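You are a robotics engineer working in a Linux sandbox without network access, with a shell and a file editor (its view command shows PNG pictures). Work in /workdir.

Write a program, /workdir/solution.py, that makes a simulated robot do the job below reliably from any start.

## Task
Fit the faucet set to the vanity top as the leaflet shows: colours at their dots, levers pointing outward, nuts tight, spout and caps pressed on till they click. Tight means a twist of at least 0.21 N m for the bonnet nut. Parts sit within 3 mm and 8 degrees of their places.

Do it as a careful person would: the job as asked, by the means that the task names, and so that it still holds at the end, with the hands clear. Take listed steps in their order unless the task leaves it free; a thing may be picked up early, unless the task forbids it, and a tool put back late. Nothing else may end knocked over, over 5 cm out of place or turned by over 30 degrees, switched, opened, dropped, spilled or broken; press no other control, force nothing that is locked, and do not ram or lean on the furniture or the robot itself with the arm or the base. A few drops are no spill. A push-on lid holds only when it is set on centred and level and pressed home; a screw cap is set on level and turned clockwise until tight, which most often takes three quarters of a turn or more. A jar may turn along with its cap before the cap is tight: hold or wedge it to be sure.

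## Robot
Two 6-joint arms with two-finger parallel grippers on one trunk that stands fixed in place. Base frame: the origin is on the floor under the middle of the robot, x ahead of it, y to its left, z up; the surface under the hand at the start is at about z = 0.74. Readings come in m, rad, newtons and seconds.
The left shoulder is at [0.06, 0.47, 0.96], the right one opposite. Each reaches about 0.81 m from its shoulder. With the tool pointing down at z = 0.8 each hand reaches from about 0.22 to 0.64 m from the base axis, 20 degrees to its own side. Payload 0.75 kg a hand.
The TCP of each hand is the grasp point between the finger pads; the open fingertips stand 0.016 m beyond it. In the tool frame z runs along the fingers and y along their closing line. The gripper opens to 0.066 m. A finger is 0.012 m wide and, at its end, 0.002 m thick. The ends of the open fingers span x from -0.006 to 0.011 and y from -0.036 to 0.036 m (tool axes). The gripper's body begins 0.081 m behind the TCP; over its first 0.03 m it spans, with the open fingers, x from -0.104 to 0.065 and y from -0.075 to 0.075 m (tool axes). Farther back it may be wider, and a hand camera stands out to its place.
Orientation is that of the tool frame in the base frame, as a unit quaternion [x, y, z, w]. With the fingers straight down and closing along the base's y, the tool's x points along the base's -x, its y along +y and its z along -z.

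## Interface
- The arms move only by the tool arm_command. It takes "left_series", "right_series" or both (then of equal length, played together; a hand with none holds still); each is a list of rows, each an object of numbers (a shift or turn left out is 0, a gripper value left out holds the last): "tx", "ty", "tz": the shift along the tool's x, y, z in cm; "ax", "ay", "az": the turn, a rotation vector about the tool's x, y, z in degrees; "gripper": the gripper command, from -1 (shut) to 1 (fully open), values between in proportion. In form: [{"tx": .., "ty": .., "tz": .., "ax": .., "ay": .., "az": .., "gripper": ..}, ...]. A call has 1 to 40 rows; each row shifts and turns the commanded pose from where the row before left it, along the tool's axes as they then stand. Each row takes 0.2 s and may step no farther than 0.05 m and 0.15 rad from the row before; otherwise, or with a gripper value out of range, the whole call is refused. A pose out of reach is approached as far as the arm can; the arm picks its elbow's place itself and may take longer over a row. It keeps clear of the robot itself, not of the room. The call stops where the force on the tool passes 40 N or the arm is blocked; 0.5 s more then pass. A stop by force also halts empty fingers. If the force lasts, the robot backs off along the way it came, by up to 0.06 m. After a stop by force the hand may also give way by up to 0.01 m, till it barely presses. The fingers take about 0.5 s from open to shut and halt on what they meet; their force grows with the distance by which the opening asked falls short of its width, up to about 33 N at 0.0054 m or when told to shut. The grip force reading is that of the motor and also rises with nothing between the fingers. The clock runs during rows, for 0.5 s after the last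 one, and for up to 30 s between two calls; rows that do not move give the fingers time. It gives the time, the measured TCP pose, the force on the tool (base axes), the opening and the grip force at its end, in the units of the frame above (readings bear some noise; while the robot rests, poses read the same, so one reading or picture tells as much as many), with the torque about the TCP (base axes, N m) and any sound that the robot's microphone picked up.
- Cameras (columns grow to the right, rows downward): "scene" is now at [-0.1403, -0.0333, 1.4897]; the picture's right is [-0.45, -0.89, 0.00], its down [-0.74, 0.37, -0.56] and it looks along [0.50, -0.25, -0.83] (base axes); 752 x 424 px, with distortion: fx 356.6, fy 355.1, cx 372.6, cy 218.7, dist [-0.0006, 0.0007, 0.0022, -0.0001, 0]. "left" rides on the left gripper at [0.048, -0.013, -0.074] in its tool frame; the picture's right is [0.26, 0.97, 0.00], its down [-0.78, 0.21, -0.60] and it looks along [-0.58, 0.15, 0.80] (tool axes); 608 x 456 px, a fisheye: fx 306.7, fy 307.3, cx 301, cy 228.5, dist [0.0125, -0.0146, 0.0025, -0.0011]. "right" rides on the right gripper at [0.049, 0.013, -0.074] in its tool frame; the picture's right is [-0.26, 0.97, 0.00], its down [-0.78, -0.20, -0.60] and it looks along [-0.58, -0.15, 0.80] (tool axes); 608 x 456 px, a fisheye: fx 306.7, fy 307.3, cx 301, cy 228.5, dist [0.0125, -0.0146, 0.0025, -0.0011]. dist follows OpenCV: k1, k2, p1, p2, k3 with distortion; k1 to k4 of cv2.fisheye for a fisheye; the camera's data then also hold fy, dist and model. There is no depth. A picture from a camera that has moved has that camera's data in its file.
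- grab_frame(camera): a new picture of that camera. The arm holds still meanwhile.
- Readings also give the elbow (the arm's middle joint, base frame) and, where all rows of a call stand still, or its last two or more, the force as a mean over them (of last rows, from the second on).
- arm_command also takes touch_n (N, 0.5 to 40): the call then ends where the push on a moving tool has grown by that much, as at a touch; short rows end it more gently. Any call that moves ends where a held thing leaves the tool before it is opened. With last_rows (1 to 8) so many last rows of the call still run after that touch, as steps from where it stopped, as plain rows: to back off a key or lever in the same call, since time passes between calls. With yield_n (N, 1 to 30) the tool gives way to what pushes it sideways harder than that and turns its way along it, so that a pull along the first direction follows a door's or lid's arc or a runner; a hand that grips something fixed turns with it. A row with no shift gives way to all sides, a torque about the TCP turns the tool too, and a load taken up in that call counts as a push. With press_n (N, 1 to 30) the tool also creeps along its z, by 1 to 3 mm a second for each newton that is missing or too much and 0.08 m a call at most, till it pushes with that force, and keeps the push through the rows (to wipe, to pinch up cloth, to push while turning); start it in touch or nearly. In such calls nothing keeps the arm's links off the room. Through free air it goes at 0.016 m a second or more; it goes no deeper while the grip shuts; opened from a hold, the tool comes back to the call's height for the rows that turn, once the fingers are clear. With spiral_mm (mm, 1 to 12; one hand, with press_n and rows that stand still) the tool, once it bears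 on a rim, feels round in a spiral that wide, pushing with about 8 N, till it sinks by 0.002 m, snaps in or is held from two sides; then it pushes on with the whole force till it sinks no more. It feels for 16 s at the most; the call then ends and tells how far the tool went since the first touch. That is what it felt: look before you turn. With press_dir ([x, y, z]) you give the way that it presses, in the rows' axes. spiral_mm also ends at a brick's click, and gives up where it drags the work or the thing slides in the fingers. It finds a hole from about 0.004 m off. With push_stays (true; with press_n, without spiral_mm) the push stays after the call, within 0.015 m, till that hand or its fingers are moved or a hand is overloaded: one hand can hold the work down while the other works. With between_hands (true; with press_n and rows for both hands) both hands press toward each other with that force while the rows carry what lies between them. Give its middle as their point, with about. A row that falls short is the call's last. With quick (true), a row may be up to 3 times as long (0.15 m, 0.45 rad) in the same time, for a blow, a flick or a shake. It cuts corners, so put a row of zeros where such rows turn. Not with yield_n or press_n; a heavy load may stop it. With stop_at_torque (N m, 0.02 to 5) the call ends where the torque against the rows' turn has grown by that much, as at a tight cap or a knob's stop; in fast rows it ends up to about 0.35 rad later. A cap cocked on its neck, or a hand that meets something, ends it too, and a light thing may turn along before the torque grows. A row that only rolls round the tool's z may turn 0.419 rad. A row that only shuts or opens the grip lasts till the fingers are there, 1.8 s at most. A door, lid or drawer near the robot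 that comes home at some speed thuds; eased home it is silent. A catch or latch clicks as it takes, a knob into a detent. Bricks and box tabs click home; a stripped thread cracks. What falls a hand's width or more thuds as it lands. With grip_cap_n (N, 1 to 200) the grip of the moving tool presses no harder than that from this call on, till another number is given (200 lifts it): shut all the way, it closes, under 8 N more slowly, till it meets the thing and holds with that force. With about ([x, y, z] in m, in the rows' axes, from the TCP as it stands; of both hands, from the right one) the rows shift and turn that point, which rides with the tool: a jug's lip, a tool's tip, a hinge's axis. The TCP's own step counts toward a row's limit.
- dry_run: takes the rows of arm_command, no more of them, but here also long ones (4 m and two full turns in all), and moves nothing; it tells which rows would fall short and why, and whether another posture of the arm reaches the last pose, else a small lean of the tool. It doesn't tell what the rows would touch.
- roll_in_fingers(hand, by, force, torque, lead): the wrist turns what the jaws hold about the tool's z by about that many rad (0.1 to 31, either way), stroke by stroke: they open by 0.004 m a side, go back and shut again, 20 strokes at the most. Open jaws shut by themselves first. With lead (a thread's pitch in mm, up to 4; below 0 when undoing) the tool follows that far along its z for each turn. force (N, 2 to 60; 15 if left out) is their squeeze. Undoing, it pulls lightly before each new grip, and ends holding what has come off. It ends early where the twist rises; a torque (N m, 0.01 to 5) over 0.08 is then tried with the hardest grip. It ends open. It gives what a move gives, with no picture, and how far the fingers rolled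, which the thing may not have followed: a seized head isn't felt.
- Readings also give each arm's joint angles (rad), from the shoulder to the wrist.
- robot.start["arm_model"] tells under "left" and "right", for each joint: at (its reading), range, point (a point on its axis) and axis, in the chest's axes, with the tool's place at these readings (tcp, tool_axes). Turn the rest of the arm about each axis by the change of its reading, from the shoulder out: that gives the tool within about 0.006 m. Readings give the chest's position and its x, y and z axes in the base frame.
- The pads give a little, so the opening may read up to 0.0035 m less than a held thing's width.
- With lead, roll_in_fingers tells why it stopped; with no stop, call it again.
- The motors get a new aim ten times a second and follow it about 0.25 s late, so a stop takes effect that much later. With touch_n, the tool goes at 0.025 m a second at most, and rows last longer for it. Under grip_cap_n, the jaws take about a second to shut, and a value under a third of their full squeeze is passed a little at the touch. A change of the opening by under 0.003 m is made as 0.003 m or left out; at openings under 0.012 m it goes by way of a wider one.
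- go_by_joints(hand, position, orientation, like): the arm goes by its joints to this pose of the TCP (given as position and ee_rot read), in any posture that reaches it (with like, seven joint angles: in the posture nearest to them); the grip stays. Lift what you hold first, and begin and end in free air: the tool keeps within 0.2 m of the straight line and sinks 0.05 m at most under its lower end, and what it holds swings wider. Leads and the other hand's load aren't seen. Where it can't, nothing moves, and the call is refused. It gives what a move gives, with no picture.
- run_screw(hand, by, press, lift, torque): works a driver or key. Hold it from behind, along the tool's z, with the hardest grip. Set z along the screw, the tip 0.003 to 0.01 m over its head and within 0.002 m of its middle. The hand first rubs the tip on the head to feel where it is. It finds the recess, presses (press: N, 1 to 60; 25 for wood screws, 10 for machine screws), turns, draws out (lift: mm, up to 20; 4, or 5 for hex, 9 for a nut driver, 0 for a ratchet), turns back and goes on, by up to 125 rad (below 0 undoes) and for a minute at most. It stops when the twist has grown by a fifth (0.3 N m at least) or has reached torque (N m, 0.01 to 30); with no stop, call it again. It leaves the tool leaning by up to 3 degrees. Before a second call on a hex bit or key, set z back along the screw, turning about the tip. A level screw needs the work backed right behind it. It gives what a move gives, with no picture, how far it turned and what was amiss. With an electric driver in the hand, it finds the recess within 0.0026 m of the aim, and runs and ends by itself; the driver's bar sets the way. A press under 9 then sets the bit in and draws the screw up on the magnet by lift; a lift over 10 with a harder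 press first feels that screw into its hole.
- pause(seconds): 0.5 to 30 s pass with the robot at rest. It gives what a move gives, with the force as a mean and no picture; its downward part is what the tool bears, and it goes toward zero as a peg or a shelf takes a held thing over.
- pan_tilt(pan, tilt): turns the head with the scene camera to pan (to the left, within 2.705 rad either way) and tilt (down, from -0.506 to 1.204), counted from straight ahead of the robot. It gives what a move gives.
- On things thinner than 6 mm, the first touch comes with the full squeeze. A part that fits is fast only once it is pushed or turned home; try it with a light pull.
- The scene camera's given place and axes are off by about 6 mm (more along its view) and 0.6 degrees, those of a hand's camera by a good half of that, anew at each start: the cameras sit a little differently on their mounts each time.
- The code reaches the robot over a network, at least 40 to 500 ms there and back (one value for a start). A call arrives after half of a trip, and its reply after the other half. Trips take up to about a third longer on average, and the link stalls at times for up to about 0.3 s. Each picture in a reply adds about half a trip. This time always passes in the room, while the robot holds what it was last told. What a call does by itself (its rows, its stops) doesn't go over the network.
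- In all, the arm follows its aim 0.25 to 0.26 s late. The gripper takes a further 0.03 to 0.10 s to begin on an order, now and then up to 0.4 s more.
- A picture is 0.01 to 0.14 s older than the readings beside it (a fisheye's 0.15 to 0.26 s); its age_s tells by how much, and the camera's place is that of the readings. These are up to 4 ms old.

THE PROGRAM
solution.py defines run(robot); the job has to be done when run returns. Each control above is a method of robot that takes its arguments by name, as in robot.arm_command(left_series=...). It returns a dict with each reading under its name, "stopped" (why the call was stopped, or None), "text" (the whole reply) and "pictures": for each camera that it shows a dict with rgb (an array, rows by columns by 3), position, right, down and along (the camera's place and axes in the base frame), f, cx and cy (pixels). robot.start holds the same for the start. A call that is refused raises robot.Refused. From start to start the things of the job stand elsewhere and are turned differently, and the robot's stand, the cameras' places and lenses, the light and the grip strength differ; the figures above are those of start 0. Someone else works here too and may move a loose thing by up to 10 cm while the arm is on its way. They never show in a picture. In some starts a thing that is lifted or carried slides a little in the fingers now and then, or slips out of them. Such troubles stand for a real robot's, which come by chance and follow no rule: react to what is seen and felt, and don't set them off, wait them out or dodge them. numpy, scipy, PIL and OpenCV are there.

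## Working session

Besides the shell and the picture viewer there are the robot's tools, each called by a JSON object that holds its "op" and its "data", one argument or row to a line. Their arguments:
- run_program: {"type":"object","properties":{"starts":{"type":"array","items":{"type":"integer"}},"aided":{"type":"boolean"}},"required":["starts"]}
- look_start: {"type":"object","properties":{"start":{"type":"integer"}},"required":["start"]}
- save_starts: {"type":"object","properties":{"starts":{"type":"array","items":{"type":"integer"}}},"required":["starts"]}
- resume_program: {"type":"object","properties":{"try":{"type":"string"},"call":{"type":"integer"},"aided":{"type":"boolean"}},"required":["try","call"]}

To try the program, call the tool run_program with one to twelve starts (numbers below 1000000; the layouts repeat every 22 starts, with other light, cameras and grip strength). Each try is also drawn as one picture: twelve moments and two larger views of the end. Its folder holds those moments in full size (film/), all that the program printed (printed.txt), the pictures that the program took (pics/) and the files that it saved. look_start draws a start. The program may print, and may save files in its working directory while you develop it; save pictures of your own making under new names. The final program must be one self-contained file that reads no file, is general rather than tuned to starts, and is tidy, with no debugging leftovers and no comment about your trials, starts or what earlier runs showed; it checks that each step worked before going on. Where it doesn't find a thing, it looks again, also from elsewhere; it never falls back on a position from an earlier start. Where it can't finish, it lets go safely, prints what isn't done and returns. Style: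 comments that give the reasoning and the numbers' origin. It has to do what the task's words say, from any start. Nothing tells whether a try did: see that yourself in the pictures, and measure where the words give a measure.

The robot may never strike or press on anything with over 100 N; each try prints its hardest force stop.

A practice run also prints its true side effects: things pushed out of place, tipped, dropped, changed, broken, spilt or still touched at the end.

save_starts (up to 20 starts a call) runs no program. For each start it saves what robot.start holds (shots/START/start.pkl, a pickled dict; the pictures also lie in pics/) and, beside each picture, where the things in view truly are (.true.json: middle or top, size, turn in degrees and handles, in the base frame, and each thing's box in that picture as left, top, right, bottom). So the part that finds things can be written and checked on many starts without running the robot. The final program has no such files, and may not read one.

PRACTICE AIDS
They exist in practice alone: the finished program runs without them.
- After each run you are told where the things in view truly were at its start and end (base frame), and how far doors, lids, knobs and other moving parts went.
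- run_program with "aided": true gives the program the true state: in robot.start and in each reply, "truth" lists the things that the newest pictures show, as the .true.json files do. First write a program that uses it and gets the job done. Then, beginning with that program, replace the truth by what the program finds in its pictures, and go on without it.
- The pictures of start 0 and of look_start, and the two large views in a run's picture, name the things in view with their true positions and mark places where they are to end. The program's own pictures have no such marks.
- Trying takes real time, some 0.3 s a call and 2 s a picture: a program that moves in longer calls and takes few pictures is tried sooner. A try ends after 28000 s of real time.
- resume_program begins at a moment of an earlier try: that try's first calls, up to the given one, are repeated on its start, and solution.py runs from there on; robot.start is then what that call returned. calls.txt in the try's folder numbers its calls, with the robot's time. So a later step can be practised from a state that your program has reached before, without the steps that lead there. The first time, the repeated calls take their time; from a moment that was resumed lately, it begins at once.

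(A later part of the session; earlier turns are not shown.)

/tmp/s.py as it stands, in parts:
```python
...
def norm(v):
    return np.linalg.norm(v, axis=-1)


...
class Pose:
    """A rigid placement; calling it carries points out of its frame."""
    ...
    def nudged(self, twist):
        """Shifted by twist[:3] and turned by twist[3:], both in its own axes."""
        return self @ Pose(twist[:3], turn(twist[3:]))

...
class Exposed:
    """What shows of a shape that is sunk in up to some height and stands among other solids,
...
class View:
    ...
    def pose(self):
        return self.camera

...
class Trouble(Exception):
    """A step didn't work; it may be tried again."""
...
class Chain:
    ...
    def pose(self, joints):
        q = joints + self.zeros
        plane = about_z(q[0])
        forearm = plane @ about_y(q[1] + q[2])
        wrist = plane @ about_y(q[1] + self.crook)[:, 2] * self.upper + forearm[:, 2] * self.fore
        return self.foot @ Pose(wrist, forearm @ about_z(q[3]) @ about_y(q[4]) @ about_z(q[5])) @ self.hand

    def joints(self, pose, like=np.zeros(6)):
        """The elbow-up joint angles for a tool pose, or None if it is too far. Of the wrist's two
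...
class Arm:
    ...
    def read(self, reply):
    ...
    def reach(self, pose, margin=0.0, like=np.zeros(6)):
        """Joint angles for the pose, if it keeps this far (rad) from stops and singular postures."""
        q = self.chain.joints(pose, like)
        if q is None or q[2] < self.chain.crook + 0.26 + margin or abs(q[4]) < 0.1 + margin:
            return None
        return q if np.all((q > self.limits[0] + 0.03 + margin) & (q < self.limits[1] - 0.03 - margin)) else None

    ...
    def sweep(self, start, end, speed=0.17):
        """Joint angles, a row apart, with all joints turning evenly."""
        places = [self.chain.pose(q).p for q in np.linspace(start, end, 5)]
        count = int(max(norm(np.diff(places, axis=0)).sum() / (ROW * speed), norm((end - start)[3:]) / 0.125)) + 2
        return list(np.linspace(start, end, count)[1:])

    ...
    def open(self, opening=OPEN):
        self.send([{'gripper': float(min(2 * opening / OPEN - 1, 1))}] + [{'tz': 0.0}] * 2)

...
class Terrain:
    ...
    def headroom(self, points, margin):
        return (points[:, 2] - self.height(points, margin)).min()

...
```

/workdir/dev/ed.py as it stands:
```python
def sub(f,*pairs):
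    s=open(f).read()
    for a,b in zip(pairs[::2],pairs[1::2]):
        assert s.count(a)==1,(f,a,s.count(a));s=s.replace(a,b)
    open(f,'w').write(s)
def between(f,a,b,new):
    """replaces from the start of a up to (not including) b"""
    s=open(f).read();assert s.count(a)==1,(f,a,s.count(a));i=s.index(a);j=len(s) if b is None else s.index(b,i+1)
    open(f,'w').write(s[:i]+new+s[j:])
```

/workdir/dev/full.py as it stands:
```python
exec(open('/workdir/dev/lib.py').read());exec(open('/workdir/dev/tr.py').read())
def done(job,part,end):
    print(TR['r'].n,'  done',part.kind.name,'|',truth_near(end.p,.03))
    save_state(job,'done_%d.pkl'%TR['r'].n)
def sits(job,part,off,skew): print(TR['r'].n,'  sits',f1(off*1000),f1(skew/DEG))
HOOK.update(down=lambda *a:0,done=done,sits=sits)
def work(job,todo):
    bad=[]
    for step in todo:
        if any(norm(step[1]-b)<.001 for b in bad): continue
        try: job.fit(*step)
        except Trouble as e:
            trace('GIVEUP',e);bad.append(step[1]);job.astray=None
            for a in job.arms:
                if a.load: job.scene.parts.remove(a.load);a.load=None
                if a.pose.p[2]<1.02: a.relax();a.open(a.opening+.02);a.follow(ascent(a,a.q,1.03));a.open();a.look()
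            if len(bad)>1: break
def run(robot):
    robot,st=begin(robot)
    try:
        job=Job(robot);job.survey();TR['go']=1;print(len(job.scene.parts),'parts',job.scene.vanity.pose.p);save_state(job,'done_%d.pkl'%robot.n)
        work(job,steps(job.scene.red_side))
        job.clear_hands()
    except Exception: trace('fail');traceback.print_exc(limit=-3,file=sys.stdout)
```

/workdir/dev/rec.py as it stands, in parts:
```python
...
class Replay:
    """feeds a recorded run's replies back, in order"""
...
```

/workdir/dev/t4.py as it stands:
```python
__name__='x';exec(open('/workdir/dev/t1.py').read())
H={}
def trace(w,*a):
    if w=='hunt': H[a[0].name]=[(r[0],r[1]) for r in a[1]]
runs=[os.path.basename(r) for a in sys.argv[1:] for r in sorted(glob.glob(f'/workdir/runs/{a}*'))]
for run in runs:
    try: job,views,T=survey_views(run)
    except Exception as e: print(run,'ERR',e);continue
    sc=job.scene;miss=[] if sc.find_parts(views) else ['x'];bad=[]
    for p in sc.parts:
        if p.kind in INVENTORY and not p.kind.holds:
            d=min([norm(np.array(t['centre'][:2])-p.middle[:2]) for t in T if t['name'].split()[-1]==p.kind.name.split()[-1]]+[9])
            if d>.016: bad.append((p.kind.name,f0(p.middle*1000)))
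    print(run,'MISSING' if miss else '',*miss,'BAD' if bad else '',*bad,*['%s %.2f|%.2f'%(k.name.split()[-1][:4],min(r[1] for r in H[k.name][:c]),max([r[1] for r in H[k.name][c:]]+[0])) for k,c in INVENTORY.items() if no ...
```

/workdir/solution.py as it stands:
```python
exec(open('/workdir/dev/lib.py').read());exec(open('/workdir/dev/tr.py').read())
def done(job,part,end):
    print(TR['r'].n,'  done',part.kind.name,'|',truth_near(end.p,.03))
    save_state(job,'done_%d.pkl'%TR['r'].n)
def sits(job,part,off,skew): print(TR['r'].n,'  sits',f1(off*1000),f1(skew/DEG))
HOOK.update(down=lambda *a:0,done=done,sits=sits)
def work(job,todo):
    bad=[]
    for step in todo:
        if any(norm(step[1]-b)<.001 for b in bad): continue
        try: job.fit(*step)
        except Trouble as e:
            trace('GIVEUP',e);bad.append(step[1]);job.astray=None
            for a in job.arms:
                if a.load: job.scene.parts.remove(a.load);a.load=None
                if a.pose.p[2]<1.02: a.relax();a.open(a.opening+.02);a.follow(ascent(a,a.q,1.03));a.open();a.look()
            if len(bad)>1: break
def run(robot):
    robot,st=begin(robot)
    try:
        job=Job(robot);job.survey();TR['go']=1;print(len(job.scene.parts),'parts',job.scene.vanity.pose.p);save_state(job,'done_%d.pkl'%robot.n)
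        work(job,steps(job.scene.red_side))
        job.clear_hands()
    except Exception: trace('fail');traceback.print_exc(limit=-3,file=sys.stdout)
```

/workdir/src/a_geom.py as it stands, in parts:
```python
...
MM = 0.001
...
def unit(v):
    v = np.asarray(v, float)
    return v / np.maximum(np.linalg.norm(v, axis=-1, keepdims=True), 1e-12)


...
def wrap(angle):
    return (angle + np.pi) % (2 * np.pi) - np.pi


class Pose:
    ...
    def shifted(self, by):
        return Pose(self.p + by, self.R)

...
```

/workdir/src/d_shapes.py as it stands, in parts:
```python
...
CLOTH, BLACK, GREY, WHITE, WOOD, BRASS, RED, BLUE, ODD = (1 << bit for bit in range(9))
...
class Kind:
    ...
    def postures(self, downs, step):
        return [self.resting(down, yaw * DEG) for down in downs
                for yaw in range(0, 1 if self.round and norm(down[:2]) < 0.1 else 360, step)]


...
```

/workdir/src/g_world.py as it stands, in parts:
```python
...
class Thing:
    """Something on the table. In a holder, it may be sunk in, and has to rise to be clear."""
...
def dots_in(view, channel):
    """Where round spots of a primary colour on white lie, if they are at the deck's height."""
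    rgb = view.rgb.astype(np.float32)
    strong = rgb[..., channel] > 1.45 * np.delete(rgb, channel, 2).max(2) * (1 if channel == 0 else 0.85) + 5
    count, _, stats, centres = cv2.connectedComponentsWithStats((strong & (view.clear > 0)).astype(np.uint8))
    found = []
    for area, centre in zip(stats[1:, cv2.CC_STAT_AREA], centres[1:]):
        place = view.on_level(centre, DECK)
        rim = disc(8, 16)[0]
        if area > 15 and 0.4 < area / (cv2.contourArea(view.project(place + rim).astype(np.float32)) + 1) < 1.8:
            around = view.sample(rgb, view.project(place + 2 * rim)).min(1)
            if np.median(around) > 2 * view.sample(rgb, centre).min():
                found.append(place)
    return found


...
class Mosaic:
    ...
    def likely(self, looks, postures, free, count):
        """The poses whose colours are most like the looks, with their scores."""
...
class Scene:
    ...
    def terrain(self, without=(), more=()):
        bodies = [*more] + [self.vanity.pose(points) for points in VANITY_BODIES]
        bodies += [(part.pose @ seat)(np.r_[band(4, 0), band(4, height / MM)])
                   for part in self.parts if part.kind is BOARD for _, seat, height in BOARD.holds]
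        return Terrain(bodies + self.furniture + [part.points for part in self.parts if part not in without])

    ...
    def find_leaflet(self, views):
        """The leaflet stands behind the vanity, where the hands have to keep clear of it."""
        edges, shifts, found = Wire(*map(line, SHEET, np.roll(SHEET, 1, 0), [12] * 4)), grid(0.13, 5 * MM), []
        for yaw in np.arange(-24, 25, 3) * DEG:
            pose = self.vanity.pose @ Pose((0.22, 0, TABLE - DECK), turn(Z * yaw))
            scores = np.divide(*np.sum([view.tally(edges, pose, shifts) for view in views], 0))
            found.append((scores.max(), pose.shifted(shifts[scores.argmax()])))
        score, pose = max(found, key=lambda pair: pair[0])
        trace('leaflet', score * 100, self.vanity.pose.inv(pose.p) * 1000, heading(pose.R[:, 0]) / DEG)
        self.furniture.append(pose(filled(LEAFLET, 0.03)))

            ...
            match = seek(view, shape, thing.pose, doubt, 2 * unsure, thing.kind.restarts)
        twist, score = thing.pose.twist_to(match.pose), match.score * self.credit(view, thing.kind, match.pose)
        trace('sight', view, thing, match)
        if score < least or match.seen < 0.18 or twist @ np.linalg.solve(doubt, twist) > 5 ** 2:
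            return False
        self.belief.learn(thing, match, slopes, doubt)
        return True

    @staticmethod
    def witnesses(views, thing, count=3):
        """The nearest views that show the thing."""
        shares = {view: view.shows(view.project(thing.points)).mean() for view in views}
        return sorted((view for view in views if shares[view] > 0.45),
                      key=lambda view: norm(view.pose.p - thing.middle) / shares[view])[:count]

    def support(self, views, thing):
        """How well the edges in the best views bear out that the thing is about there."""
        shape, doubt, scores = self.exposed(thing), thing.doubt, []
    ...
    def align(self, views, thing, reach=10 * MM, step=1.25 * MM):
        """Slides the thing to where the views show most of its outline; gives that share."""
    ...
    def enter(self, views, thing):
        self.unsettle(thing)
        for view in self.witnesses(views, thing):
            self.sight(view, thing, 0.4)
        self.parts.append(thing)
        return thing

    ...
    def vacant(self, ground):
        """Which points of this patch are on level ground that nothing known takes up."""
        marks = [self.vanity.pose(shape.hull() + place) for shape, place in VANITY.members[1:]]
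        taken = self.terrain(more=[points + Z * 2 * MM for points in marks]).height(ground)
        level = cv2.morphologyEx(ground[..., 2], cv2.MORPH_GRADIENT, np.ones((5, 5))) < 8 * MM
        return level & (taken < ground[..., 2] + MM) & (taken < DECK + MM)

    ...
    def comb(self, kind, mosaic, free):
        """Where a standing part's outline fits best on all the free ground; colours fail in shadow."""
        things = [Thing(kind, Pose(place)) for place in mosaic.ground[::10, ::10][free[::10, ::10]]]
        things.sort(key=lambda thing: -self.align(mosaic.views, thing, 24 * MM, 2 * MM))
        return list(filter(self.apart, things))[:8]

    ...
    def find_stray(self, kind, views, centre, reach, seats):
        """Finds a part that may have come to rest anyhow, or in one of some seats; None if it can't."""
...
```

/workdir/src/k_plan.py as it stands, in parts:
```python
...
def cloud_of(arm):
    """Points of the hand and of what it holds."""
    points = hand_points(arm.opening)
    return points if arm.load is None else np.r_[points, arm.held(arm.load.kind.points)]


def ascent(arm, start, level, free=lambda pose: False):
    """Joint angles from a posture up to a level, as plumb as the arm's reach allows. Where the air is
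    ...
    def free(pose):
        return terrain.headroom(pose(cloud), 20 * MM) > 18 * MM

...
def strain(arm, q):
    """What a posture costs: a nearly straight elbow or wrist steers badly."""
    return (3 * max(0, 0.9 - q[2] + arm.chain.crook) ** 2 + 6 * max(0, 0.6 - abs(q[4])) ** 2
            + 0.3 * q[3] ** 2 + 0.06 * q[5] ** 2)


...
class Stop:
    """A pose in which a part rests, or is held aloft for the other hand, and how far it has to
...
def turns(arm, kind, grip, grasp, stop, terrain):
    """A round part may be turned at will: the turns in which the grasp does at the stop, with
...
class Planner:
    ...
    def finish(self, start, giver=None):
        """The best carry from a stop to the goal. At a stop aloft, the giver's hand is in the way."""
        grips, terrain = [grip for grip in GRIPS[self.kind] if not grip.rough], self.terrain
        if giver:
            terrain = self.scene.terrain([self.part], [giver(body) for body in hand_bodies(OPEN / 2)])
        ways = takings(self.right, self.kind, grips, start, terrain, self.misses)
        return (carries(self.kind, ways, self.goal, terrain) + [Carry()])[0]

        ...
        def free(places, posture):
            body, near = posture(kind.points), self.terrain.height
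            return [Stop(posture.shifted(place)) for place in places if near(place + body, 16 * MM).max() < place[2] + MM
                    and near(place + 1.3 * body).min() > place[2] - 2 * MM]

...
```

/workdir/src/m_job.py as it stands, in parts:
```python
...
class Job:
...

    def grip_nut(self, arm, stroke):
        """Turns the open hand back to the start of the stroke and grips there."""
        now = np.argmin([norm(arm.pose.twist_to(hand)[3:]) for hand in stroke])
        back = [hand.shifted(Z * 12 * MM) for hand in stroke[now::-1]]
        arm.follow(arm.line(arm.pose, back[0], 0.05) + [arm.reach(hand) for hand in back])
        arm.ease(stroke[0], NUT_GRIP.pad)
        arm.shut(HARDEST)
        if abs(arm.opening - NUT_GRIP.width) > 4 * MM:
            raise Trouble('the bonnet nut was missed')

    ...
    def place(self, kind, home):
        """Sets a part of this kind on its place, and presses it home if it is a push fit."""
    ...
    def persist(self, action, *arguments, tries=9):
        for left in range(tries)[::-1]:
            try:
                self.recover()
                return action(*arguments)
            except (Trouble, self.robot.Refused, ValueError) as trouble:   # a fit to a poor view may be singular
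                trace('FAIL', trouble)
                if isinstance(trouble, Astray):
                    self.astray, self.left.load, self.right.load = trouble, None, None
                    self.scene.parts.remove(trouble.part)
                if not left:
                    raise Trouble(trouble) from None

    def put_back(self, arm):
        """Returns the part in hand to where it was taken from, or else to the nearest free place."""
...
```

```bash
cd /workdir; cat > /tmp/e.py <<'EOF'
exec(open('dev/ed.py').read())
between('src/g_world.py','    def comb(','    def find_stray(','''    def comb(self, kind, mosaic, free):
        """Where a standing part's outline fits best on all the free ground."""
        things = [Thing(kind, Pose(place)) for place in mosaic.ground[::10, ::10][free[::10, ::10]]]
        things.sort(key=lambda thing: -self.align(mosaic.views, thing, 24 * MM, 2 * MM))
        return list(filter(self.apart, things))[:8]

    def by_colours(self, kind, mosaic, count):
        """Things of this kind that stand on the table, the likeliest first."""
        found = mosaic.likely(kind.looks, kind.postures([-Z], 5), self.vacant(mosaic.ground), count + 5)
        rated = [(score, self.support(mosaic.views, Thing(kind, pose)), Thing(kind, pose)) for pose, score in found]
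        rated.sort(key=lambda rating: -rating[0] * rating[1] ** 2)
        trace('hunt', kind, rated)
        return [thing for _, support, thing in rated[:count] if support > 0.45]

    def by_outline(self, kind, mosaic, count):
        """Colours may fail: black is lost in a shadow, and chrome takes on the tint of the room."""
        things = self.comb(kind, mosaic, self.vacant(mosaic.ground)) if kind in (RING, BELL, STOPPER) else []
        return [thing for thing in things[:4 * count] if self.support(mosaic.views, thing) > 0.45]

    def find_parts(self, views):
        """Enters what is still missing of the set; tells whether it is complete now."""
        def lack(kind):
            return INVENTORY[kind] - sum(part.kind is kind for part in self.parts)

        mosaic = self.mosaic(views, self.vanity.pose.p, (0.33, 0.6))
        for search in (self.by_colours, self.by_outline):
            for kind in filter(lack, INVENTORY):
                for thing in itertools.islice(filter(self.apart, search(kind, mosaic, lack(kind))), lack(kind)):
                    self.enter(views, thing)
                    for content, seat, clear in kind.holds:
                        sunk = kind.top - seat.p[2] - 0.1 * MM
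                        self.enter(views, Thing(content, thing.pose @ seat, thing, sunk, clear))
        return not any(map(lack, INVENTORY))

''')
EOF
python3 /tmp/e.py; (python3 dev/t4.py 029_start26 029_start42  > /tmp/a.txt &  python3 dev/t4.py 028_start20 030_start64 > /tmp/b.txt; wait); cat /tmp/a.txt /tmp/b.txt; python3 dev/d3.py 030_start48 1211 1222 right; cat dev/d3.py
```

```text
029_start26   cap 0.86|0.00 cap 0.68|0.00 nut 0.83|0.34 slee 0.89|0.25 bell 0.73|0.20 stop 0.41|0.34 ring 1.02|0.31
029_start42   cap 0.84|0.00 cap 0.69|0.00 nut 0.78|0.34 slee 0.89|0.27 bell 0.74|0.13 stop 0.55|0.29 ring 0.25|0.25
028_start20   cap 0.74|0.00 cap 0.67|0.00 nut 0.75|0.33 slee 0.89|0.27 bell 0.73|0.17 stop 0.52|0.27 ring 0.24|0.24
030_start64   cap 0.80|0.00 cap 0.72|0.00 nut 0.76|0.35 slee 0.89|0.26 bell 0.79|0.21 stop 0.54|0.29 ring 0.32|0.28
1211 cmd [ 0. -0.  0.  0.  0.  0.] got [-1285.    582.5  -294.1   465.8  -936.7 -1510. ] F [-8.2  3.1  0.8] T [0.08 0.08 0.06] E [ 1.02 -0.32 -0.12]
1212 cmd [ -1.5 -63.  -95.2 -50.  130.   70.8] got [ -1.1 -31.8 -72.6 -57.8 119.8  74.1] F [  7.8  -3.2 -10. ] T [0.04 0.1  0.02] E [-6.6  -2.7  -0.11]
1213 cmd [ -0.  -13.  -16.4  10.7   4.8  -7. ] got [ -0.1  -8.8 -21.8  14.5  14.3 -15.4] F [  5.4  -1.5 -10.6] T [-0.14 -0.24 -0.08] E [-6.67 -3.02  0.28]
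1214 cmd [ 855.5 -579.4  784.2 -811.7 -127.6 1327.2] got [ -0.1  -4.8  -0.9 -24.2  73.8  36.3] F [-18.2   7.1  -3.6] T [0.15 0.17 0.1 ] E [ 0.19 -1.52 -0.24]
1215 cmd [ 862.2 -601.1  788.8 -819.7 -194.5 1306.6] got [ -4.3 -11.4  -9.7 -13.7  97.2  29.9] F [-16.7   5.7  -3.3] T [0.02 0.17 0.1 ] E [ 0.32 -1.28 -0.19]
1216 cmd [ 867.  -590.1  798.9 -809.5 -292.7 1279.2] got [ -1.3 -11.2 -29.1 -19.7 101.8  31.6] F [-2.4  0.7 -1. ] T [-0.01  0.21  0.1 ] E [-0.22 -0.31 -0.21]
1217 cmd [ 867.6 -577.4  828.7 -791.9 -397.5 1248.8] got [ -4.8 -10.3  -5.5  -7.3  66.7  23.3] F [ 2.2 -1.2  0.2] T [0.16 0.15 0.09] E [-0.25  0.06 -0.22]
1218 cmd [ 872.6 -567.3  834.4 -786.8 -465.2 1226.9] got [ 881.9 -574.7  847.3 -818.8 -466.  1253.1] F [0.5 0.5 1.5] T [-0.03  0.24 -0.15] E [ 0.52  0.48 -0.25]
1220 cmd [ -34.4   46.9 -120.5  153.2  109.4 -131.4] got [ -35.2   45.4 -106.2  152.4  104.2 -131.1] F [-11.2  -5.9  -5.2] T [ 0.03 -0.33  0.06] E [ 0.19 -2.33  0.3 ]
1221 cmd [  9.    0.1  21.2  -4.9 -17.1   7.6] got [ 7.6  2.4  3.7 -2.4 -6.1  4.6] F [ 0.8 -0.2  0.8] T [-0.03  0.25 -0.11] E [ 0.24  0.28 -0.25]
exec(open('/workdir/dev/lib.py').read())
import rec
run=sys.argv[1];R=rec.Replay(run);side=sys.argv[4] if len(sys.argv)>4 else 'right';a=Arm(R,side)
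for i in range(int(sys.argv[2]),int(sys.argv[3])):
    n,k,r=R.L[i]
    if side+'_position' not in r: continue
    q0=a.q;P=a.nominal.pose(q0)
    for row in k.get(side+'_series',[]): P=P.nudged(np.r_[[row.get(x,0)/100 for x in('tx','ty','tz')],[row.get(x,0)*DEG for x in('ax','ay','az')]])
    a.read(r);np.set_printoptions(precision=1);c=a.nominal.joints(P);print(i,'cmd',(c-q0)*1000 if c is not None else None,'got',(a.q-q0)*1000,'F',a.force,end=' ');np.set_printoptions(precision=2);print('T',a.torque,'E',a.effort()[[1,2,4]])
```

```bash
cd /workdir; cat > /tmp/e.py <<'EOF'
exec(open('dev/ed.py').read())
between('src/k_plan.py','def ascent(','def strain(','''def ascent(arm, start, level):
    """Joint angles from a posture up to a level, as plumb as the arm's reach allows."""
    pose, path = arm.chain.pose(start), [start]
    inward, rise = unit((arm.shoulder - pose.p) * [1, 1, 0]), max(level - pose.p[2], 0)
    for step in np.diff(np.linspace(0, rise, int(np.ceil(rise / 0.025)) + 1)):
        pose = pose.shifted(Z * step)
        for _ in range(40):
            q = arm.reach(pose, 0.03, path[-1])
            if q is not None:
                break
            pose = pose.shifted(inward * 3 * MM)
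        else:
            return path
        path.append(q)
    return path


def route(arm, goal, terrain):
    """The lowest way up, across and down to the goal that clears everything."""
    cloud, end = cloud_of(arm), arm.reach(goal)
    if end is None:
        raise Trouble(f'the {arm.side} hand cannot reach')
    for level in np.arange(TABLE + 0.05, TABLE + 0.45, 0.03):
        up, down = ascent(arm, arm.q, level), ascent(arm, end, level)
        across = arm.sweep(up[-1], down[-1])
        if all(terrain.headroom(arm.chain.pose(q)(cloud), 20 * MM) > 18 * MM for q in [up[-1]] + across):
            return up[1:] + across + down[-2::-1]
    raise Trouble(f'the {arm.side} hand finds no free way')


''')
EOF
python3 /tmp/e.py; grep -l "passed its limit" runs/02[5-9]_*/out.txt runs/030*/out.txt | while read f; do echo $f $(grep -c "FAIL.*passed its limit" $f); done; python3 dev/build.py /tmp/b.py; awk 'length>120{print FILENAME": "FNR": "$0}' src/*.py; cat dev/build.py; cat src/a_geom.py; cat runs/030_start44/printed.txt | cut -c1-400
```

```text
runs/028_start14/out.txt 1
runs/029_start25/out.txt 1
runs/029_start26/out.txt 1
runs/030_start48/out.txt 4
runs/030_start52/out.txt 1
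2102 lines, longest 124
src/d_shapes.py: 108:                             (Tube((12, 9.4, 5.5, 7), (30, 10.5, 5.1, 6), (50, 11, 4.6, 6.6), (68, 8.3, 4.7, 7.2)), ORIGIN),
src/g_world.py: 106:              (WOOD, (abs(red - 1.2) < 0.12) & (abs(blue - 0.74) < 0.11)), (BRASS, (abs(red - 1.25) < 0.25) & (blue < 0.63)),
src/g_world.py: 199:         others = [self.vanity] + [part for part in self.parts if part.fitted and norm(part.pose.p - thing.pose.p) < 0.15]
src/k_plan.py: 108:                     for taking in ways for cost, way in turns(taking.arm, kind, taking.grip, taking.grasp, stop, terrain))
src/k_plan.py: 145:             return [Stop(posture.shifted(place)) for place in places if near(place + body, 16 * MM).max() < place[2] + MM
src/k_plan.py: 181:                         rest = self.finish(Stop(first.end), stop.aloft and first.end.shifted(Z * 6 * MM) @ first.grasp).cost
import glob,re,sys
head=open('/workdir/src/head.txt').read()
parts=[re.sub(r'(?m)^ *trace\(.*\n','',open(f).read()).strip('\n') for f in sorted(glob.glob('/workdir/src/[a-z]_*.py'))]
s=head+'\n\n\n'.join(parts)+'\n';assert ' trace(' not in s
compile(s,'s','exec');open(sys.argv[1] if len(sys.argv)>1 else '/workdir/solution.py','w').write(s);print(s.count('\n'),'lines, longest',max(map(len,s.split('\n'))))
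import itertools
import re

import cv2
import numpy as np
from scipy.interpolate import CubicSpline
from scipy.linalg import block_diag
from scipy.spatial.transform import Rotation

MM = 0.001
DEG = np.pi / 180
EYE = np.eye(3)
X, Y, Z = EYE
ORIGIN = np.zeros(3)


# ---------------------------------------------------------------- geometry

def unit(v):
    v = np.asarray(v, float)
    return v / np.maximum(np.linalg.norm(v, axis=-1, keepdims=True), 1e-12)


def norm(v):
    return np.linalg.norm(v, axis=-1)


def turn(vector):
    """Rotation matrix of a rotation vector."""
    return cv2.Rodrigues(np.array(vector, float))[0]


def turn_of(matrix):
    return Rotation.from_matrix(matrix).as_rotvec()


def swing(a, b):
    """The shortest rotation that takes direction a to direction b."""
    axis = np.cross(a, b)
    return turn(unit(axis) * np.arctan2(norm(axis), np.dot(a, b)))


def heading(v):
    return np.arctan2(v[1], v[0])


def wrap(angle):
    return (angle + np.pi) % (2 * np.pi) - np.pi


class Pose:
    """A rigid placement; calling it carries points out of its frame."""

    def __init__(self, p=(0, 0, 0), R=EYE):
        self.p, self.R = np.array(p, float), np.array(R, float)

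    def __call__(self, points):
        return np.asarray(points, float) @ self.R.T + self.p

    def __matmul__(self, other):
        return Pose(self(other.p), self.R @ other.R)

    @property
    def inv(self):
        return Pose(-self.p @ self.R, self.R.T)

    @property
    def axis(self):
        return self.R[:, 2]

    def shifted(self, by):
        return Pose(self.p + by, self.R)

    def turned(self, R, about=None):
        about = self.p if about is None else about
        return Pose(about + R @ (self.p - about), R @ self.R)

    def nudged(self, twist):
        """Shifted by twist[:3] and turned by twist[3:], both in its own axes."""
        return self @ Pose(twist[:3], turn(twist[3:]))

    def twist_to(self, other):
        step = self.inv @ other
        return np.r_[step.p, turn_of(step.R)]


def hand_axes(yaw, tilt=0.0, lean=0.0):
    """Tool axes with the fingers down, tilted toward the heading yaw and leant to its left."""
    return turn(Z * yaw) @ turn(Y * (np.pi - tilt)) @ turn(X * -lean)
```

```bash
cd /workdir; cat > /tmp/e.py <<'EOF'
exec(open('dev/ed.py').read())
sub('src/d_shapes.py','(50, 11, 4.6, 6.6), (68, 8.3, 4.7, 7.2)), ORIGIN),','''(50, 11, 4.6, 6.6), (68, 8.3, 4.7, 7.2)),
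                             ORIGIN),''')
sub('src/g_world.py','''< 0.11)), (BRASS, (abs(red - 1.25) < 0.25) & (blue < 0.63)),''','''< 0.11)),
             (BRASS, (abs(red - 1.25) < 0.25) & (blue < 0.63)),''',
'''        others = [self.vanity] + [part for part in self.parts if part.fitted and norm(part.pose.p - thing.pose.p) < 0.15]
        return Exposed(thing.kind.shape, thing.sunk,
                       [(other.kind.shape, thing.pose.inv @ other.pose) for other in others if other is not thing])
''','''        near = [part for part in self.parts if part.fitted and norm(part.pose.p - thing.pose.p) < 0.15]
        return Exposed(thing.kind.shape, thing.sunk, [(other.kind.shape, thing.pose.inv @ other.pose)
                                                      for other in [self.vanity, *near] if other is not thing])
''')
sub('src/k_plan.py','''                    for taking in ways for cost, way in turns(''','''                    for taking in ways
                    for cost, way in turns(''',
'''            return [Stop(posture.shifted(place)) for place in places if near(place + body, 16 * MM).max() < place[2] + MM
''','''            return [Stop(posture.shifted(place)) for place in places
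                    if near(place + body, 16 * MM).max() < place[2] + MM
''','''                        rest = self.finish(Stop(first.end), stop.aloft and first.end.shifted(Z * 6 * MM) @ first.grasp).cost
''','''                        giver = first.end.shifted(Z * 6 * MM) @ first.grasp if stop.aloft else None
                        rest = self.finish(Stop(first.end), giver).cost
''')
EOF
python3 /tmp/e.py; grep -n "wrap(" src/*.py; python3 dev/build.py; python3 -m pyflakes solution.py 2>&1 | head
```

```text
src/a_geom.py:47:def wrap(angle):
2107 lines, longest 120
python3.13: No module named pyflakes
```

```bash
cd /workdir; cat > /tmp/e.py <<'EOF'
exec(open('dev/ed.py').read())
between('src/a_geom.py','def wrap(','class Pose','')
EOF
python3 /tmp/e.py; python3 dev/build.py; cat > dev/unused.py <<'EOF'
import ast,re,collections
s=open('/workdir/solution.py').read();t=ast.parse(s);C=collections.Counter(re.findall(r'\w+',s))
for n in ast.walk(t):
    names=[n.name] if isinstance(n,(ast.FunctionDef,ast.ClassDef)) else [n.id] if isinstance(n,ast.Name) and isinstance(n.ctx,ast.Store) else [n.attr] if isinstance(n,ast.Attribute) and isinstance(n.ctx,ast.Store) else []
    for x in names:
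        if C[x]<2: print(n.lineno,x)
for f in ast.walk(t):
    if isinstance(f,ast.FunctionDef):
        L={n.id for n in ast.walk(f) if isinstance(n,ast.Name) and isinstance(n.ctx,ast.Load)}
        S={n.id for n in ast.walk(f) if isinstance(n,ast.Name) and isinstance(n.ctx,ast.Store)}|{a.arg for a in f.args.args}
        if S-L-{'_'}: print(f.name,S-L)
EOF
python3 dev/unused.py
```

```text
2103 lines, longest 120
2092 run
59 __call__
62 __matmul__
dots_in {'count', '_'}
outline {'eye', 'spacing'}
outline {'spacing'}
find_leaflet {'score'}
grip_nut {'self'}
```

{"op": "run_program", "data": {
  "starts": [96,108,92,101]
}}

```text
start 96: the program ran to its end; ended at 1722 s after 961 calls; force stops 0; side effects: none; picture: runs/031_start96/film.png
truly, at the start (base frame, m): red-banded cartridge middle [0.55, -0.039, 0.782], turned -95.0 degrees; handle bell middle [0.428, 0.101, 0.763], turned -97.0 degrees; faucet lever middle [0.446, -0.621, 0.766], turned -67.0 degrees; blue-banded cartridge middle [0.562, 0.081, 0.782], turned -95.0 degrees; handle bell middle [0.298, -0.667, 0.763], turned -95.0 degrees; faucet lever middle [0.52, -0.591, 0.766], turned -67.0 degrees; base ring middle [0.308, -0.053, 0.744], turned -64.0 degrees; base ring middle [0.265, 0.113, 0.744], turned -115.0 degrees; seal sleeve middle [0.25, 0.034, 0.749], turned -67.0 degrees; lift pin middle [0.556, 0.021, 0.79], turned -95.0 degrees; drain stopper middle [0.354, -0.738, 0.762], turned -67.0 degrees; bonnet nut middle [0.368, 0.032, 0.749], turned -115.0 degrees; red index cap middle [0.212, -0.631, 0.747], turned -104.0 degrees; bonnet nut middle [0.339, -0.564, 0.749], turned -111.0 degrees; blue index cap middle [0.449, 0.043, 0.747], turned -58.0 degrees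; faucet spout middle [0.523, -0.697, 0.829], turned -67.0 degrees
truly, at the end (base frame, m): handle bell middle [0.429, -0.199, 0.856], turned -130.0 degrees; faucet lever middle [0.428, -0.432, 0.887], turned -89.0 degrees; blue-banded cartridge middle [0.427, -0.402, 0.867], turned -165.0 degrees; handle bell middle [0.428, -0.401, 0.856], turned -35.0 degrees; faucet lever middle [0.428, -0.169, 0.887], turned 91.0 degrees; base ring middle [0.429, -0.198, 0.829], turned -109.0 degrees; base ring middle [0.429, -0.402, 0.829], turned 77.0 degrees; base ring middle [0.429, -0.3, 0.829], turned -164.0 degrees; lift pin middle [0.467, -0.3, 0.869], turned -134.0 degrees; drain stopper middle [0.311, -0.299, 0.77], turned 7.0 degrees; bonnet nut middle [0.428, -0.198, 0.853], turned -150.0 degrees; red index cap middle [0.428, -0.199, 0.902], turned 107.0 degrees; blue index cap middle [0.427, -0.402, 0.902], turned -88.0 degrees; faucet spout middle [0.39, -0.3, 0.904], turned -90.0 degrees; peg board middle [0.498, -0.643, 0.766], turned -67.0 degrees
The faucet set is fitted.

start 108: the program ran to its end; ended at 1850 s after 973 calls; force stops 0; side effects: none; picture: runs/031_start108/film.png
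truly, at the start (base frame, m): red-banded cartridge middle [0.559, -0.027, 0.782], turned -101.0 degrees; handle bell middle [0.443, -0.033, 0.763], turned -112.0 degrees; faucet lever middle [0.459, -0.617, 0.766], turned -72.0 degrees; blue-banded cartridge middle [0.581, 0.091, 0.782], turned -101.0 degrees; handle bell middle [0.357, -0.652, 0.763], turned -98.0 degrees; faucet lever middle [0.535, -0.592, 0.766], turned -72.0 degrees; base ring middle [0.213, -0.03, 0.744], turned -86.0 degrees; base ring middle [0.293, -0.56, 0.744], turned -95.0 degrees; base ring middle [0.353, 0.068, 0.744], turned -84.0 degrees; seal sleeve middle [0.251, 0.041, 0.749], turned -107.0 degrees; lift pin middle [0.57, 0.032, 0.79], turned -101.0 degrees; drain stopper middle [0.281, -0.671, 0.762], turned -92.0 degrees; bonnet nut middle [0.358, -0.001, 0.749], turned -70.0 degrees; red index cap middle [0.219, -0.665, 0.747], turned -112.0 degrees; blue index cap middle [0.452, 0.104, 0.747], turned -105.0 degrees; faucet spout middle [0.53, -0.699, 0.829], turned -72.0 degrees
truly, at the end (base frame, m): handle bell middle [0.428, -0.198, 0.856], turned -158.0 degrees; faucet lever middle [0.428, -0.432, 0.887], turned -90.0 degrees; handle bell middle [0.428, -0.402, 0.856], turned -53.0 degrees; faucet lever middle [0.428, -0.169, 0.887], turned 90.0 degrees; base ring middle [0.428, -0.198, 0.829], turned -117.0 degrees; base ring middle [0.429, -0.402, 0.829], turned 9.0 degrees; base ring middle [0.428, -0.3, 0.829], turned -113.0 degrees; lift pin middle [0.468, -0.299, 0.869], turned -104.0 degrees; drain stopper middle [0.31, -0.301, 0.77], turned -16.0 degrees; red index cap middle [0.428, -0.199, 0.902], turned -67.0 degrees; blue index cap middle [0.428,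 -0.402, 0.902], turned -179.0 degrees; faucet spout middle [0.39, -0.3, 0.904], turned -90.0 degrees; peg board middle [0.508, -0.642, 0.766], turned -71.0 degrees
The faucet set is fitted.

start 92: the program ran to its end; ended at 2700 s after 1273 calls; force stops 3, the hardest at 40 N; side effects: none; picture: runs/031_start92/film.png
truly, at the start (base frame, m): red-banded cartridge middle [0.618, 0.078, 0.782], turned -120.0 degrees; handle bell middle [0.523, 0.13, 0.763], turned -76.0 degrees; faucet lever middle [0.65, -0.556, 0.766], turned -86.0 degrees; blue-banded cartridge middle [0.677, 0.182, 0.782], turned -120.0 degrees; faucet lever middle [0.73, -0.551, 0.766], turned -86.0 degrees; base ring middle [0.441, -0.012, 0.744], turned -81.0 degrees; base ring middle [0.429, 0.091, 0.744], turned -55.0 degrees; seal sleeve middle [0.339, 0.084, 0.749], turned -113.0 degrees; lift pin middle [0.648, 0.13, 0.79], turned -120.0 degrees; drain stopper middle [0.471, -0.634, 0.762], turned -106.0 degrees; bonnet nut middle [0.517, 0.005, 0.749], turned -90.0 degrees; red index cap middle [0.366, -0.527, 0.747], turned -84.0 degrees; bonnet nut middle [0.386, -0.48, 0.749], turned -76.0 degrees; blue index cap middle [0.445, 0.19, 0.747], turned -64.0 degrees; faucet spout middle [0.699, -0.653, 0.829], turned -86.0 degrees; drilled block middle [0.648, 0.13, 0.754], turned -120.0 degrees
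truly, at the end (base frame, m): handle bell middle [0.578, -0.149, 0.856], turned -131.0 degrees; faucet lever middle [0.577, -0.119, 0.887], turned 90.0 degrees; handle bell middle [0.578, -0.352, 0.856], turned 99.0 degrees; faucet lever middle [0.578, -0.382, 0.887], turned -88.0 degrees; base ring middle [0.578, -0.149, 0.829], turned -55.0 degrees; base ring middle [0.578, -0.351, 0.829], turned -175.0 degrees; base ring middle [0.577, -0.25, 0.829], turned -132.0 degrees; lift pin middle [0.617, -0.25, 0.869], turned 60.0 degrees; drain stopper middle [0.459, -0.249, 0.77], turned -62.0 degrees; red index cap middle [0.577, -0.149, 0.902], turned -113.0 degrees; blue index cap middle [0.578, -0.352, 0.902], turned -124.0 degrees; faucet spout middle [0.54, -0.25, 0.904], turned -90.0 degrees
The faucet set is fitted.

start 101: the program ran to its end; ended at 2059 s after 1051 calls; force stops 0; side effects: none; picture: runs/031_start101/film.png
truly, at the start (base frame, m): red-banded cartridge middle [0.541, 0.033, 0.782], turned -116.0 degrees; handle bell middle [0.434, 0.126, 0.763], turned -87.0 degrees; faucet lever middle [0.572, -0.541, 0.766], turned -87.0 degrees; blue-banded cartridge middle [0.594, 0.14, 0.782], turned -116.0 degrees; handle bell middle [0.446, -0.618, 0.763], turned -69.0 degrees; faucet lever middle [0.652, -0.537, 0.766], turned -87.0 degrees; base ring middle [0.367, 0.041, 0.744], turned -112.0 degrees; base ring middle [0.292, 0.151, 0.744], turned -70.0 degrees; seal sleeve middle [0.279, -0.006, 0.749], turned -88.0 degrees; lift pin middle [0.568, 0.087, 0.79], turned -116.0 degrees; drain stopper middle [0.255, -0.674, 0.762], turned -95.0 degrees; bonnet nut middle [0.455, 0.022, 0.749], turned -93.0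 degrees; red index cap middle [0.354, -0.631, 0.747], turned -76.0 degrees; bonnet nut middle [0.433, -0.524, 0.749], turned -114.0 degrees; blue index cap middle [0.359, 0.214, 0.747], turned -110.0 degrees; faucet spout middle [0.619, -0.638, 0.829], turned -87.0 degrees
truly, at the end (base frame, m): handle bell middle [0.478, -0.148, 0.856], turned -100.0 degrees; faucet lever middle [0.477, -0.118, 0.887], turned 91.0 degrees; handle bell middle [0.478, -0.351, 0.856], turned -2.0 degrees; faucet lever middle [0.478, -0.381, 0.887], turned -89.0 degrees; base ring middle [0.478, -0.148, 0.829], turned -111.0 degrees; base ring middle [0.478, -0.351, 0.829], turned 1.0 degrees; base ring middle [0.477, -0.25, 0.829], turned -113.0 degrees; lift pin middle [0.518, -0.25, 0.869], turned 180.0 degrees; drain stopper middle [0.359, -0.25, 0.77], turned -21.0 degrees; red index cap middle [0.477, -0.148, 0.902], turned -15.0 degrees; blue index cap middle [0.477, -0.352, 0.902], turned -140.0 degrees; faucet spout middle [0.44, -0.251, 0.904], turned -89.0 degrees
The faucet set is fitted.
```

```bash
cd /workdir; cp solution.py dev/good_031.py; grep -n -i "stop\|limit" runs/031_start92/calls.txt | grep -v "stop_at_torque" | cut -c1-300 | head; sed -n 1,5p runs/031_start92/calls.txt | cut -c1-300; tail -75 runs/031_start92/calls.txt | head -45 | cut -c1-200
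```

```text
1 3.2 s arm_command
2 5.5 s arm_command
3 6.0 s grab_frame
4 8.3 s arm_command
5 8.8 s grab_frame
1199 2555.0 s arm_command
1200 2556.7 s arm_command
1201 2558.9 s arm_command
1202 2561.2 s arm_command
1203 2566.3 s arm_command
1204 2570.7 s arm_command
1205 2571.2 s grab_frame
1206 2573.4 s arm_command
1207 2575.0 s arm_command
1208 2576.6 s arm_command
1209 2578.2 s arm_command
1210 2579.8 s arm_command
1211 2581.4 s arm_command
1212 2583.0 s arm_command
1213 2584.5 s arm_command
1214 2586.3 s arm_command
1215 2588.1 s arm_command
1216 2590.1 s arm_command
1217 2592.1 s arm_command
1218 2593.7 s arm_command
1219 2595.2 s arm_command
1220 2596.8 s arm_command
1221 2598.4 s arm_command
1222 2600.1 s arm_command
1223 2601.9 s arm_command
1224 2607.5 s arm_command
1225 2609.3 s arm_command
1226 2609.7 s grab_frame
1227 2611.8 s arm_command
1228 2617.5 s arm_command
1229 2617.9 s grab_frame
1230 2621.5 s arm_command
1231 2623.6 s arm_command
1232 2625.2 s arm_command
1233 2626.9 s arm_command
1234 2628.7 s arm_command
1235 2630.5 s arm_command
1236 2632.1 s arm_command
1237 2633.6 s arm_command
1238 2635.6 s arm_command
1239 2638.4 s arm_command
1240 2640.3 s arm_command
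1241 2642.6 s arm_command
1242 2644.1 s arm_command
1243 2646.3 s arm_command
```

View /workdir/runs/031_start92/film.png

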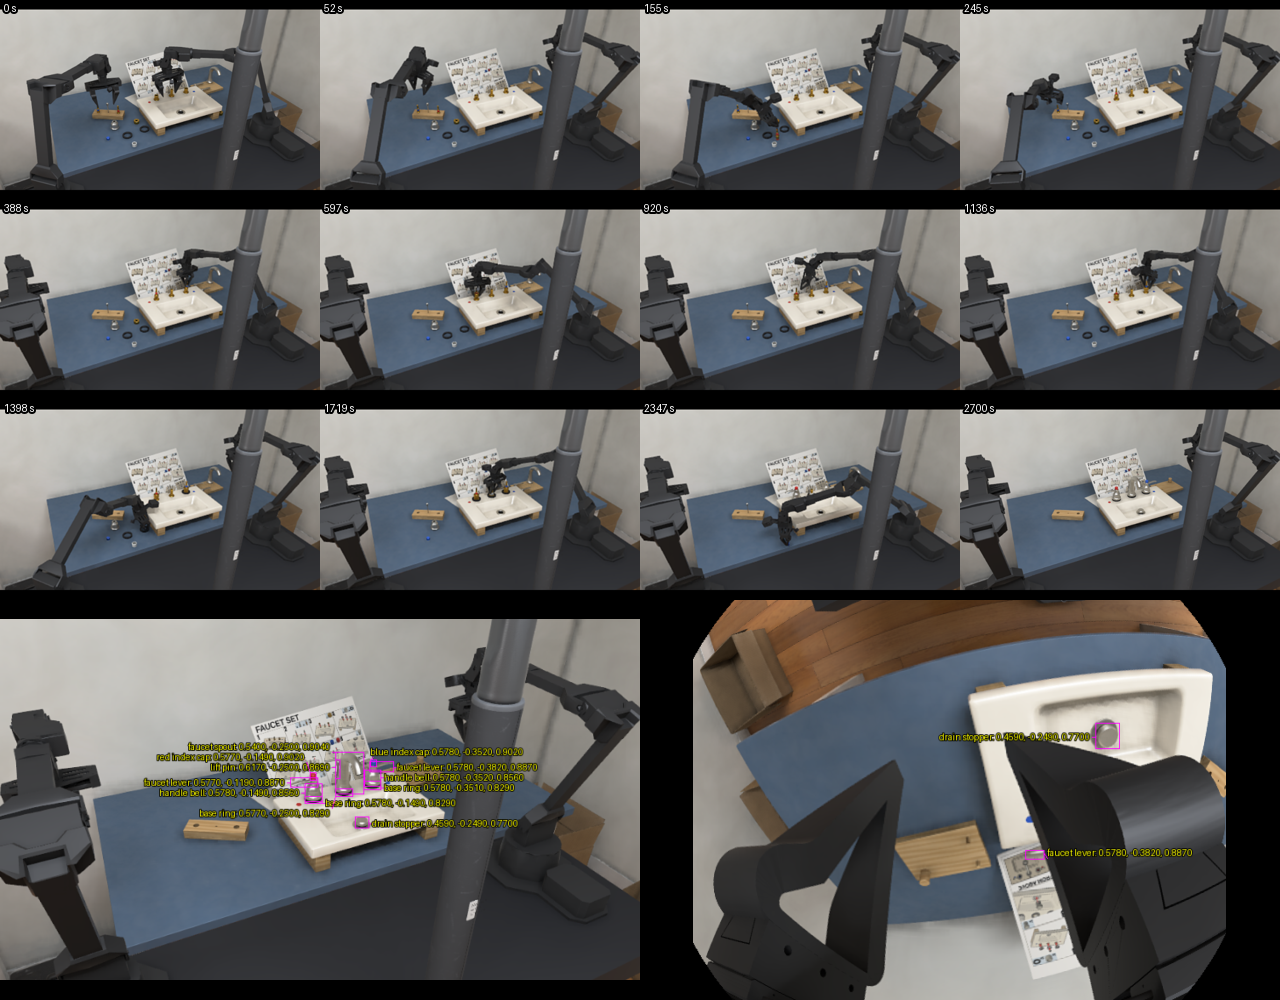

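```bash
cd /workdir; cat > dev/t6.py <<'EOF'
exec(open('/workdir/dev/lib.py').read())
import rec
rows=[]
for run in [os.path.basename(r) for a in sys.argv[1:] for r in sorted(glob.glob(f'/workdir/runs/{a}*'))]:
    R=rec.Replay(run);A={s:Arm(R,s) for s in('left','right')}
    for i,(n,k,r) in enumerate(R.L):
        if n!='arm_command': continue
        side='left' if 'left_series' in k else 'right';a=A[side];S=k[side+'_series']
        if len(S)>4:
            P=a.nominal.pose(a.aim());q=a.q;worst=(0,0,0);sg=np.zeros(6);W=[]
            for row in S:
                P=P.nudged(np.r_[[row.get(x,0)/100 for x in('tx','ty','tz')],[row.get(x,0)*DEG for x in('ax','ay','az')]]);c=a.nominal.joints(P,q)
                if c is None: continue
                d=c-q;q=c
                if d[1]*d[2]<0 and min(abs(d[1:3]))>.003: W.append((q[2]-a.chain.crook,np.sign(d[2]),abs(d[2])))
            st='force' in (r['stopped'] or '')
            if W[1:] and min(W[1:])[0]<.5 or st: rows.append((*(min(W[1:]) if W[1:] else (9,0,0)),st,run,i,side,r[side+'_gripper_width']))
        for b in A.values(): b.read(r)
for sg in (1,-1):
    X_=[r for r in rows if r[1]==sg];print(sg,np.histogram([r[0] for r in X_],[0,.3,.35,.4,.45,.5])[0])
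for r in rows:
    if r[3]: print(np.round(r[:3],2),*r[4:])
print([(r[4][-2:],r[5],round(float(r[0]),2),int(r[1])) for r in rows if .026<r[-1]<.028 and not r[3]])
EOF
python3 dev/t6.py 028 029 030
```

```text
1 [ 9  7 13 82 90]
-1 [ 22  54 120 124  88]
[ 0.24 -1.    0.18] 028_start14 1118 right 0.027
[0.34 1.   0.03] 029_start25 951 right 0.0269
[0.35 1.   0.02] 029_start26 1161 right 0.0268
[0.54 1.   0.03] 030_start48 1214 right 0.0269
[0.53 1.   0.02] 030_start48 1215 right 0.0269
[0.5  1.   0.02] 030_start48 1216 right 0.0269
[0.48 1.   0.03] 030_start48 1217 right 0.0269
[ 1.04 -1.    0.04] 030_start52 553 left 0.0659
[('11', 991, 0.37, -1), ('12', 857, 0.23, -1), ('14', 1119, 0.27, 1), ('17', 977, 0.2, -1), ('19', 1107, 0.18, -1), ('21', 972, 0.29, 1), ('23', 1219, 0.35, -1), ('25', 952, 0.4, 1), ('26', 1162, 0.41, 1), ('30', 961, 0.34, -1), ('32', 885, 0.29, -1), ('33', 912, 0.4, -1), ('35', 1019, 0.4, -1), ('38', 906, 0.36, 1), ('48', 1218, 0.47, 1)]
```

```bash
cd /workdir; cat > /tmp/e.py <<'EOF'
exec(open('dev/ed.py').read())
sub('src/m_job.py','''                    raise Trouble(trouble) from None
''','''                    raise Trouble(trouble) from None
                print(f'Trying again, as {trouble}.')
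''','''    def grip_nut(self, arm, stroke):''','''    @staticmethod
    def grip_nut(arm, stroke):''')
sub('src/g_world.py','count, _, stats, centres = cv2','*_, stats, centres = cv2','''        score, pose = max(found, key=lambda pair: pair[0])
        trace('leaflet', score * 100,''','''        _, pose = max(found, key=lambda pair: pair[0])
        trace('leaflet', _ * 100,''')
EOF
python3 /tmp/e.py; cp dev/full.py solution.py; cat dev/f.py
```

```text
import sys,glob,re
for d in sorted(sum((glob.glob(f'/workdir/runs/{a}*') for a in sys.argv[1:]),[])):
    L=open(d+'/out.txt').read().split('\n');print('==',d.split('/')[-1],*[l for l in L if ' parts ' in l]);plan=0
    for i,l in enumerate(L):
        if 'PLAN' in l: plan=i
        if 'FAIL' in l or 'Error' in l: print('  ',re.sub(r' t\d+| q \(.*\) to',' ',L[plan])[:110].replace('PLAN ',''),'|',L[i-1][-70:] if i-1>plan else '','|',l.replace('; the commanded pose is now the measured one','').replace('  FAIL','').replace(' hand was stopped: stopped','')[:120])
```

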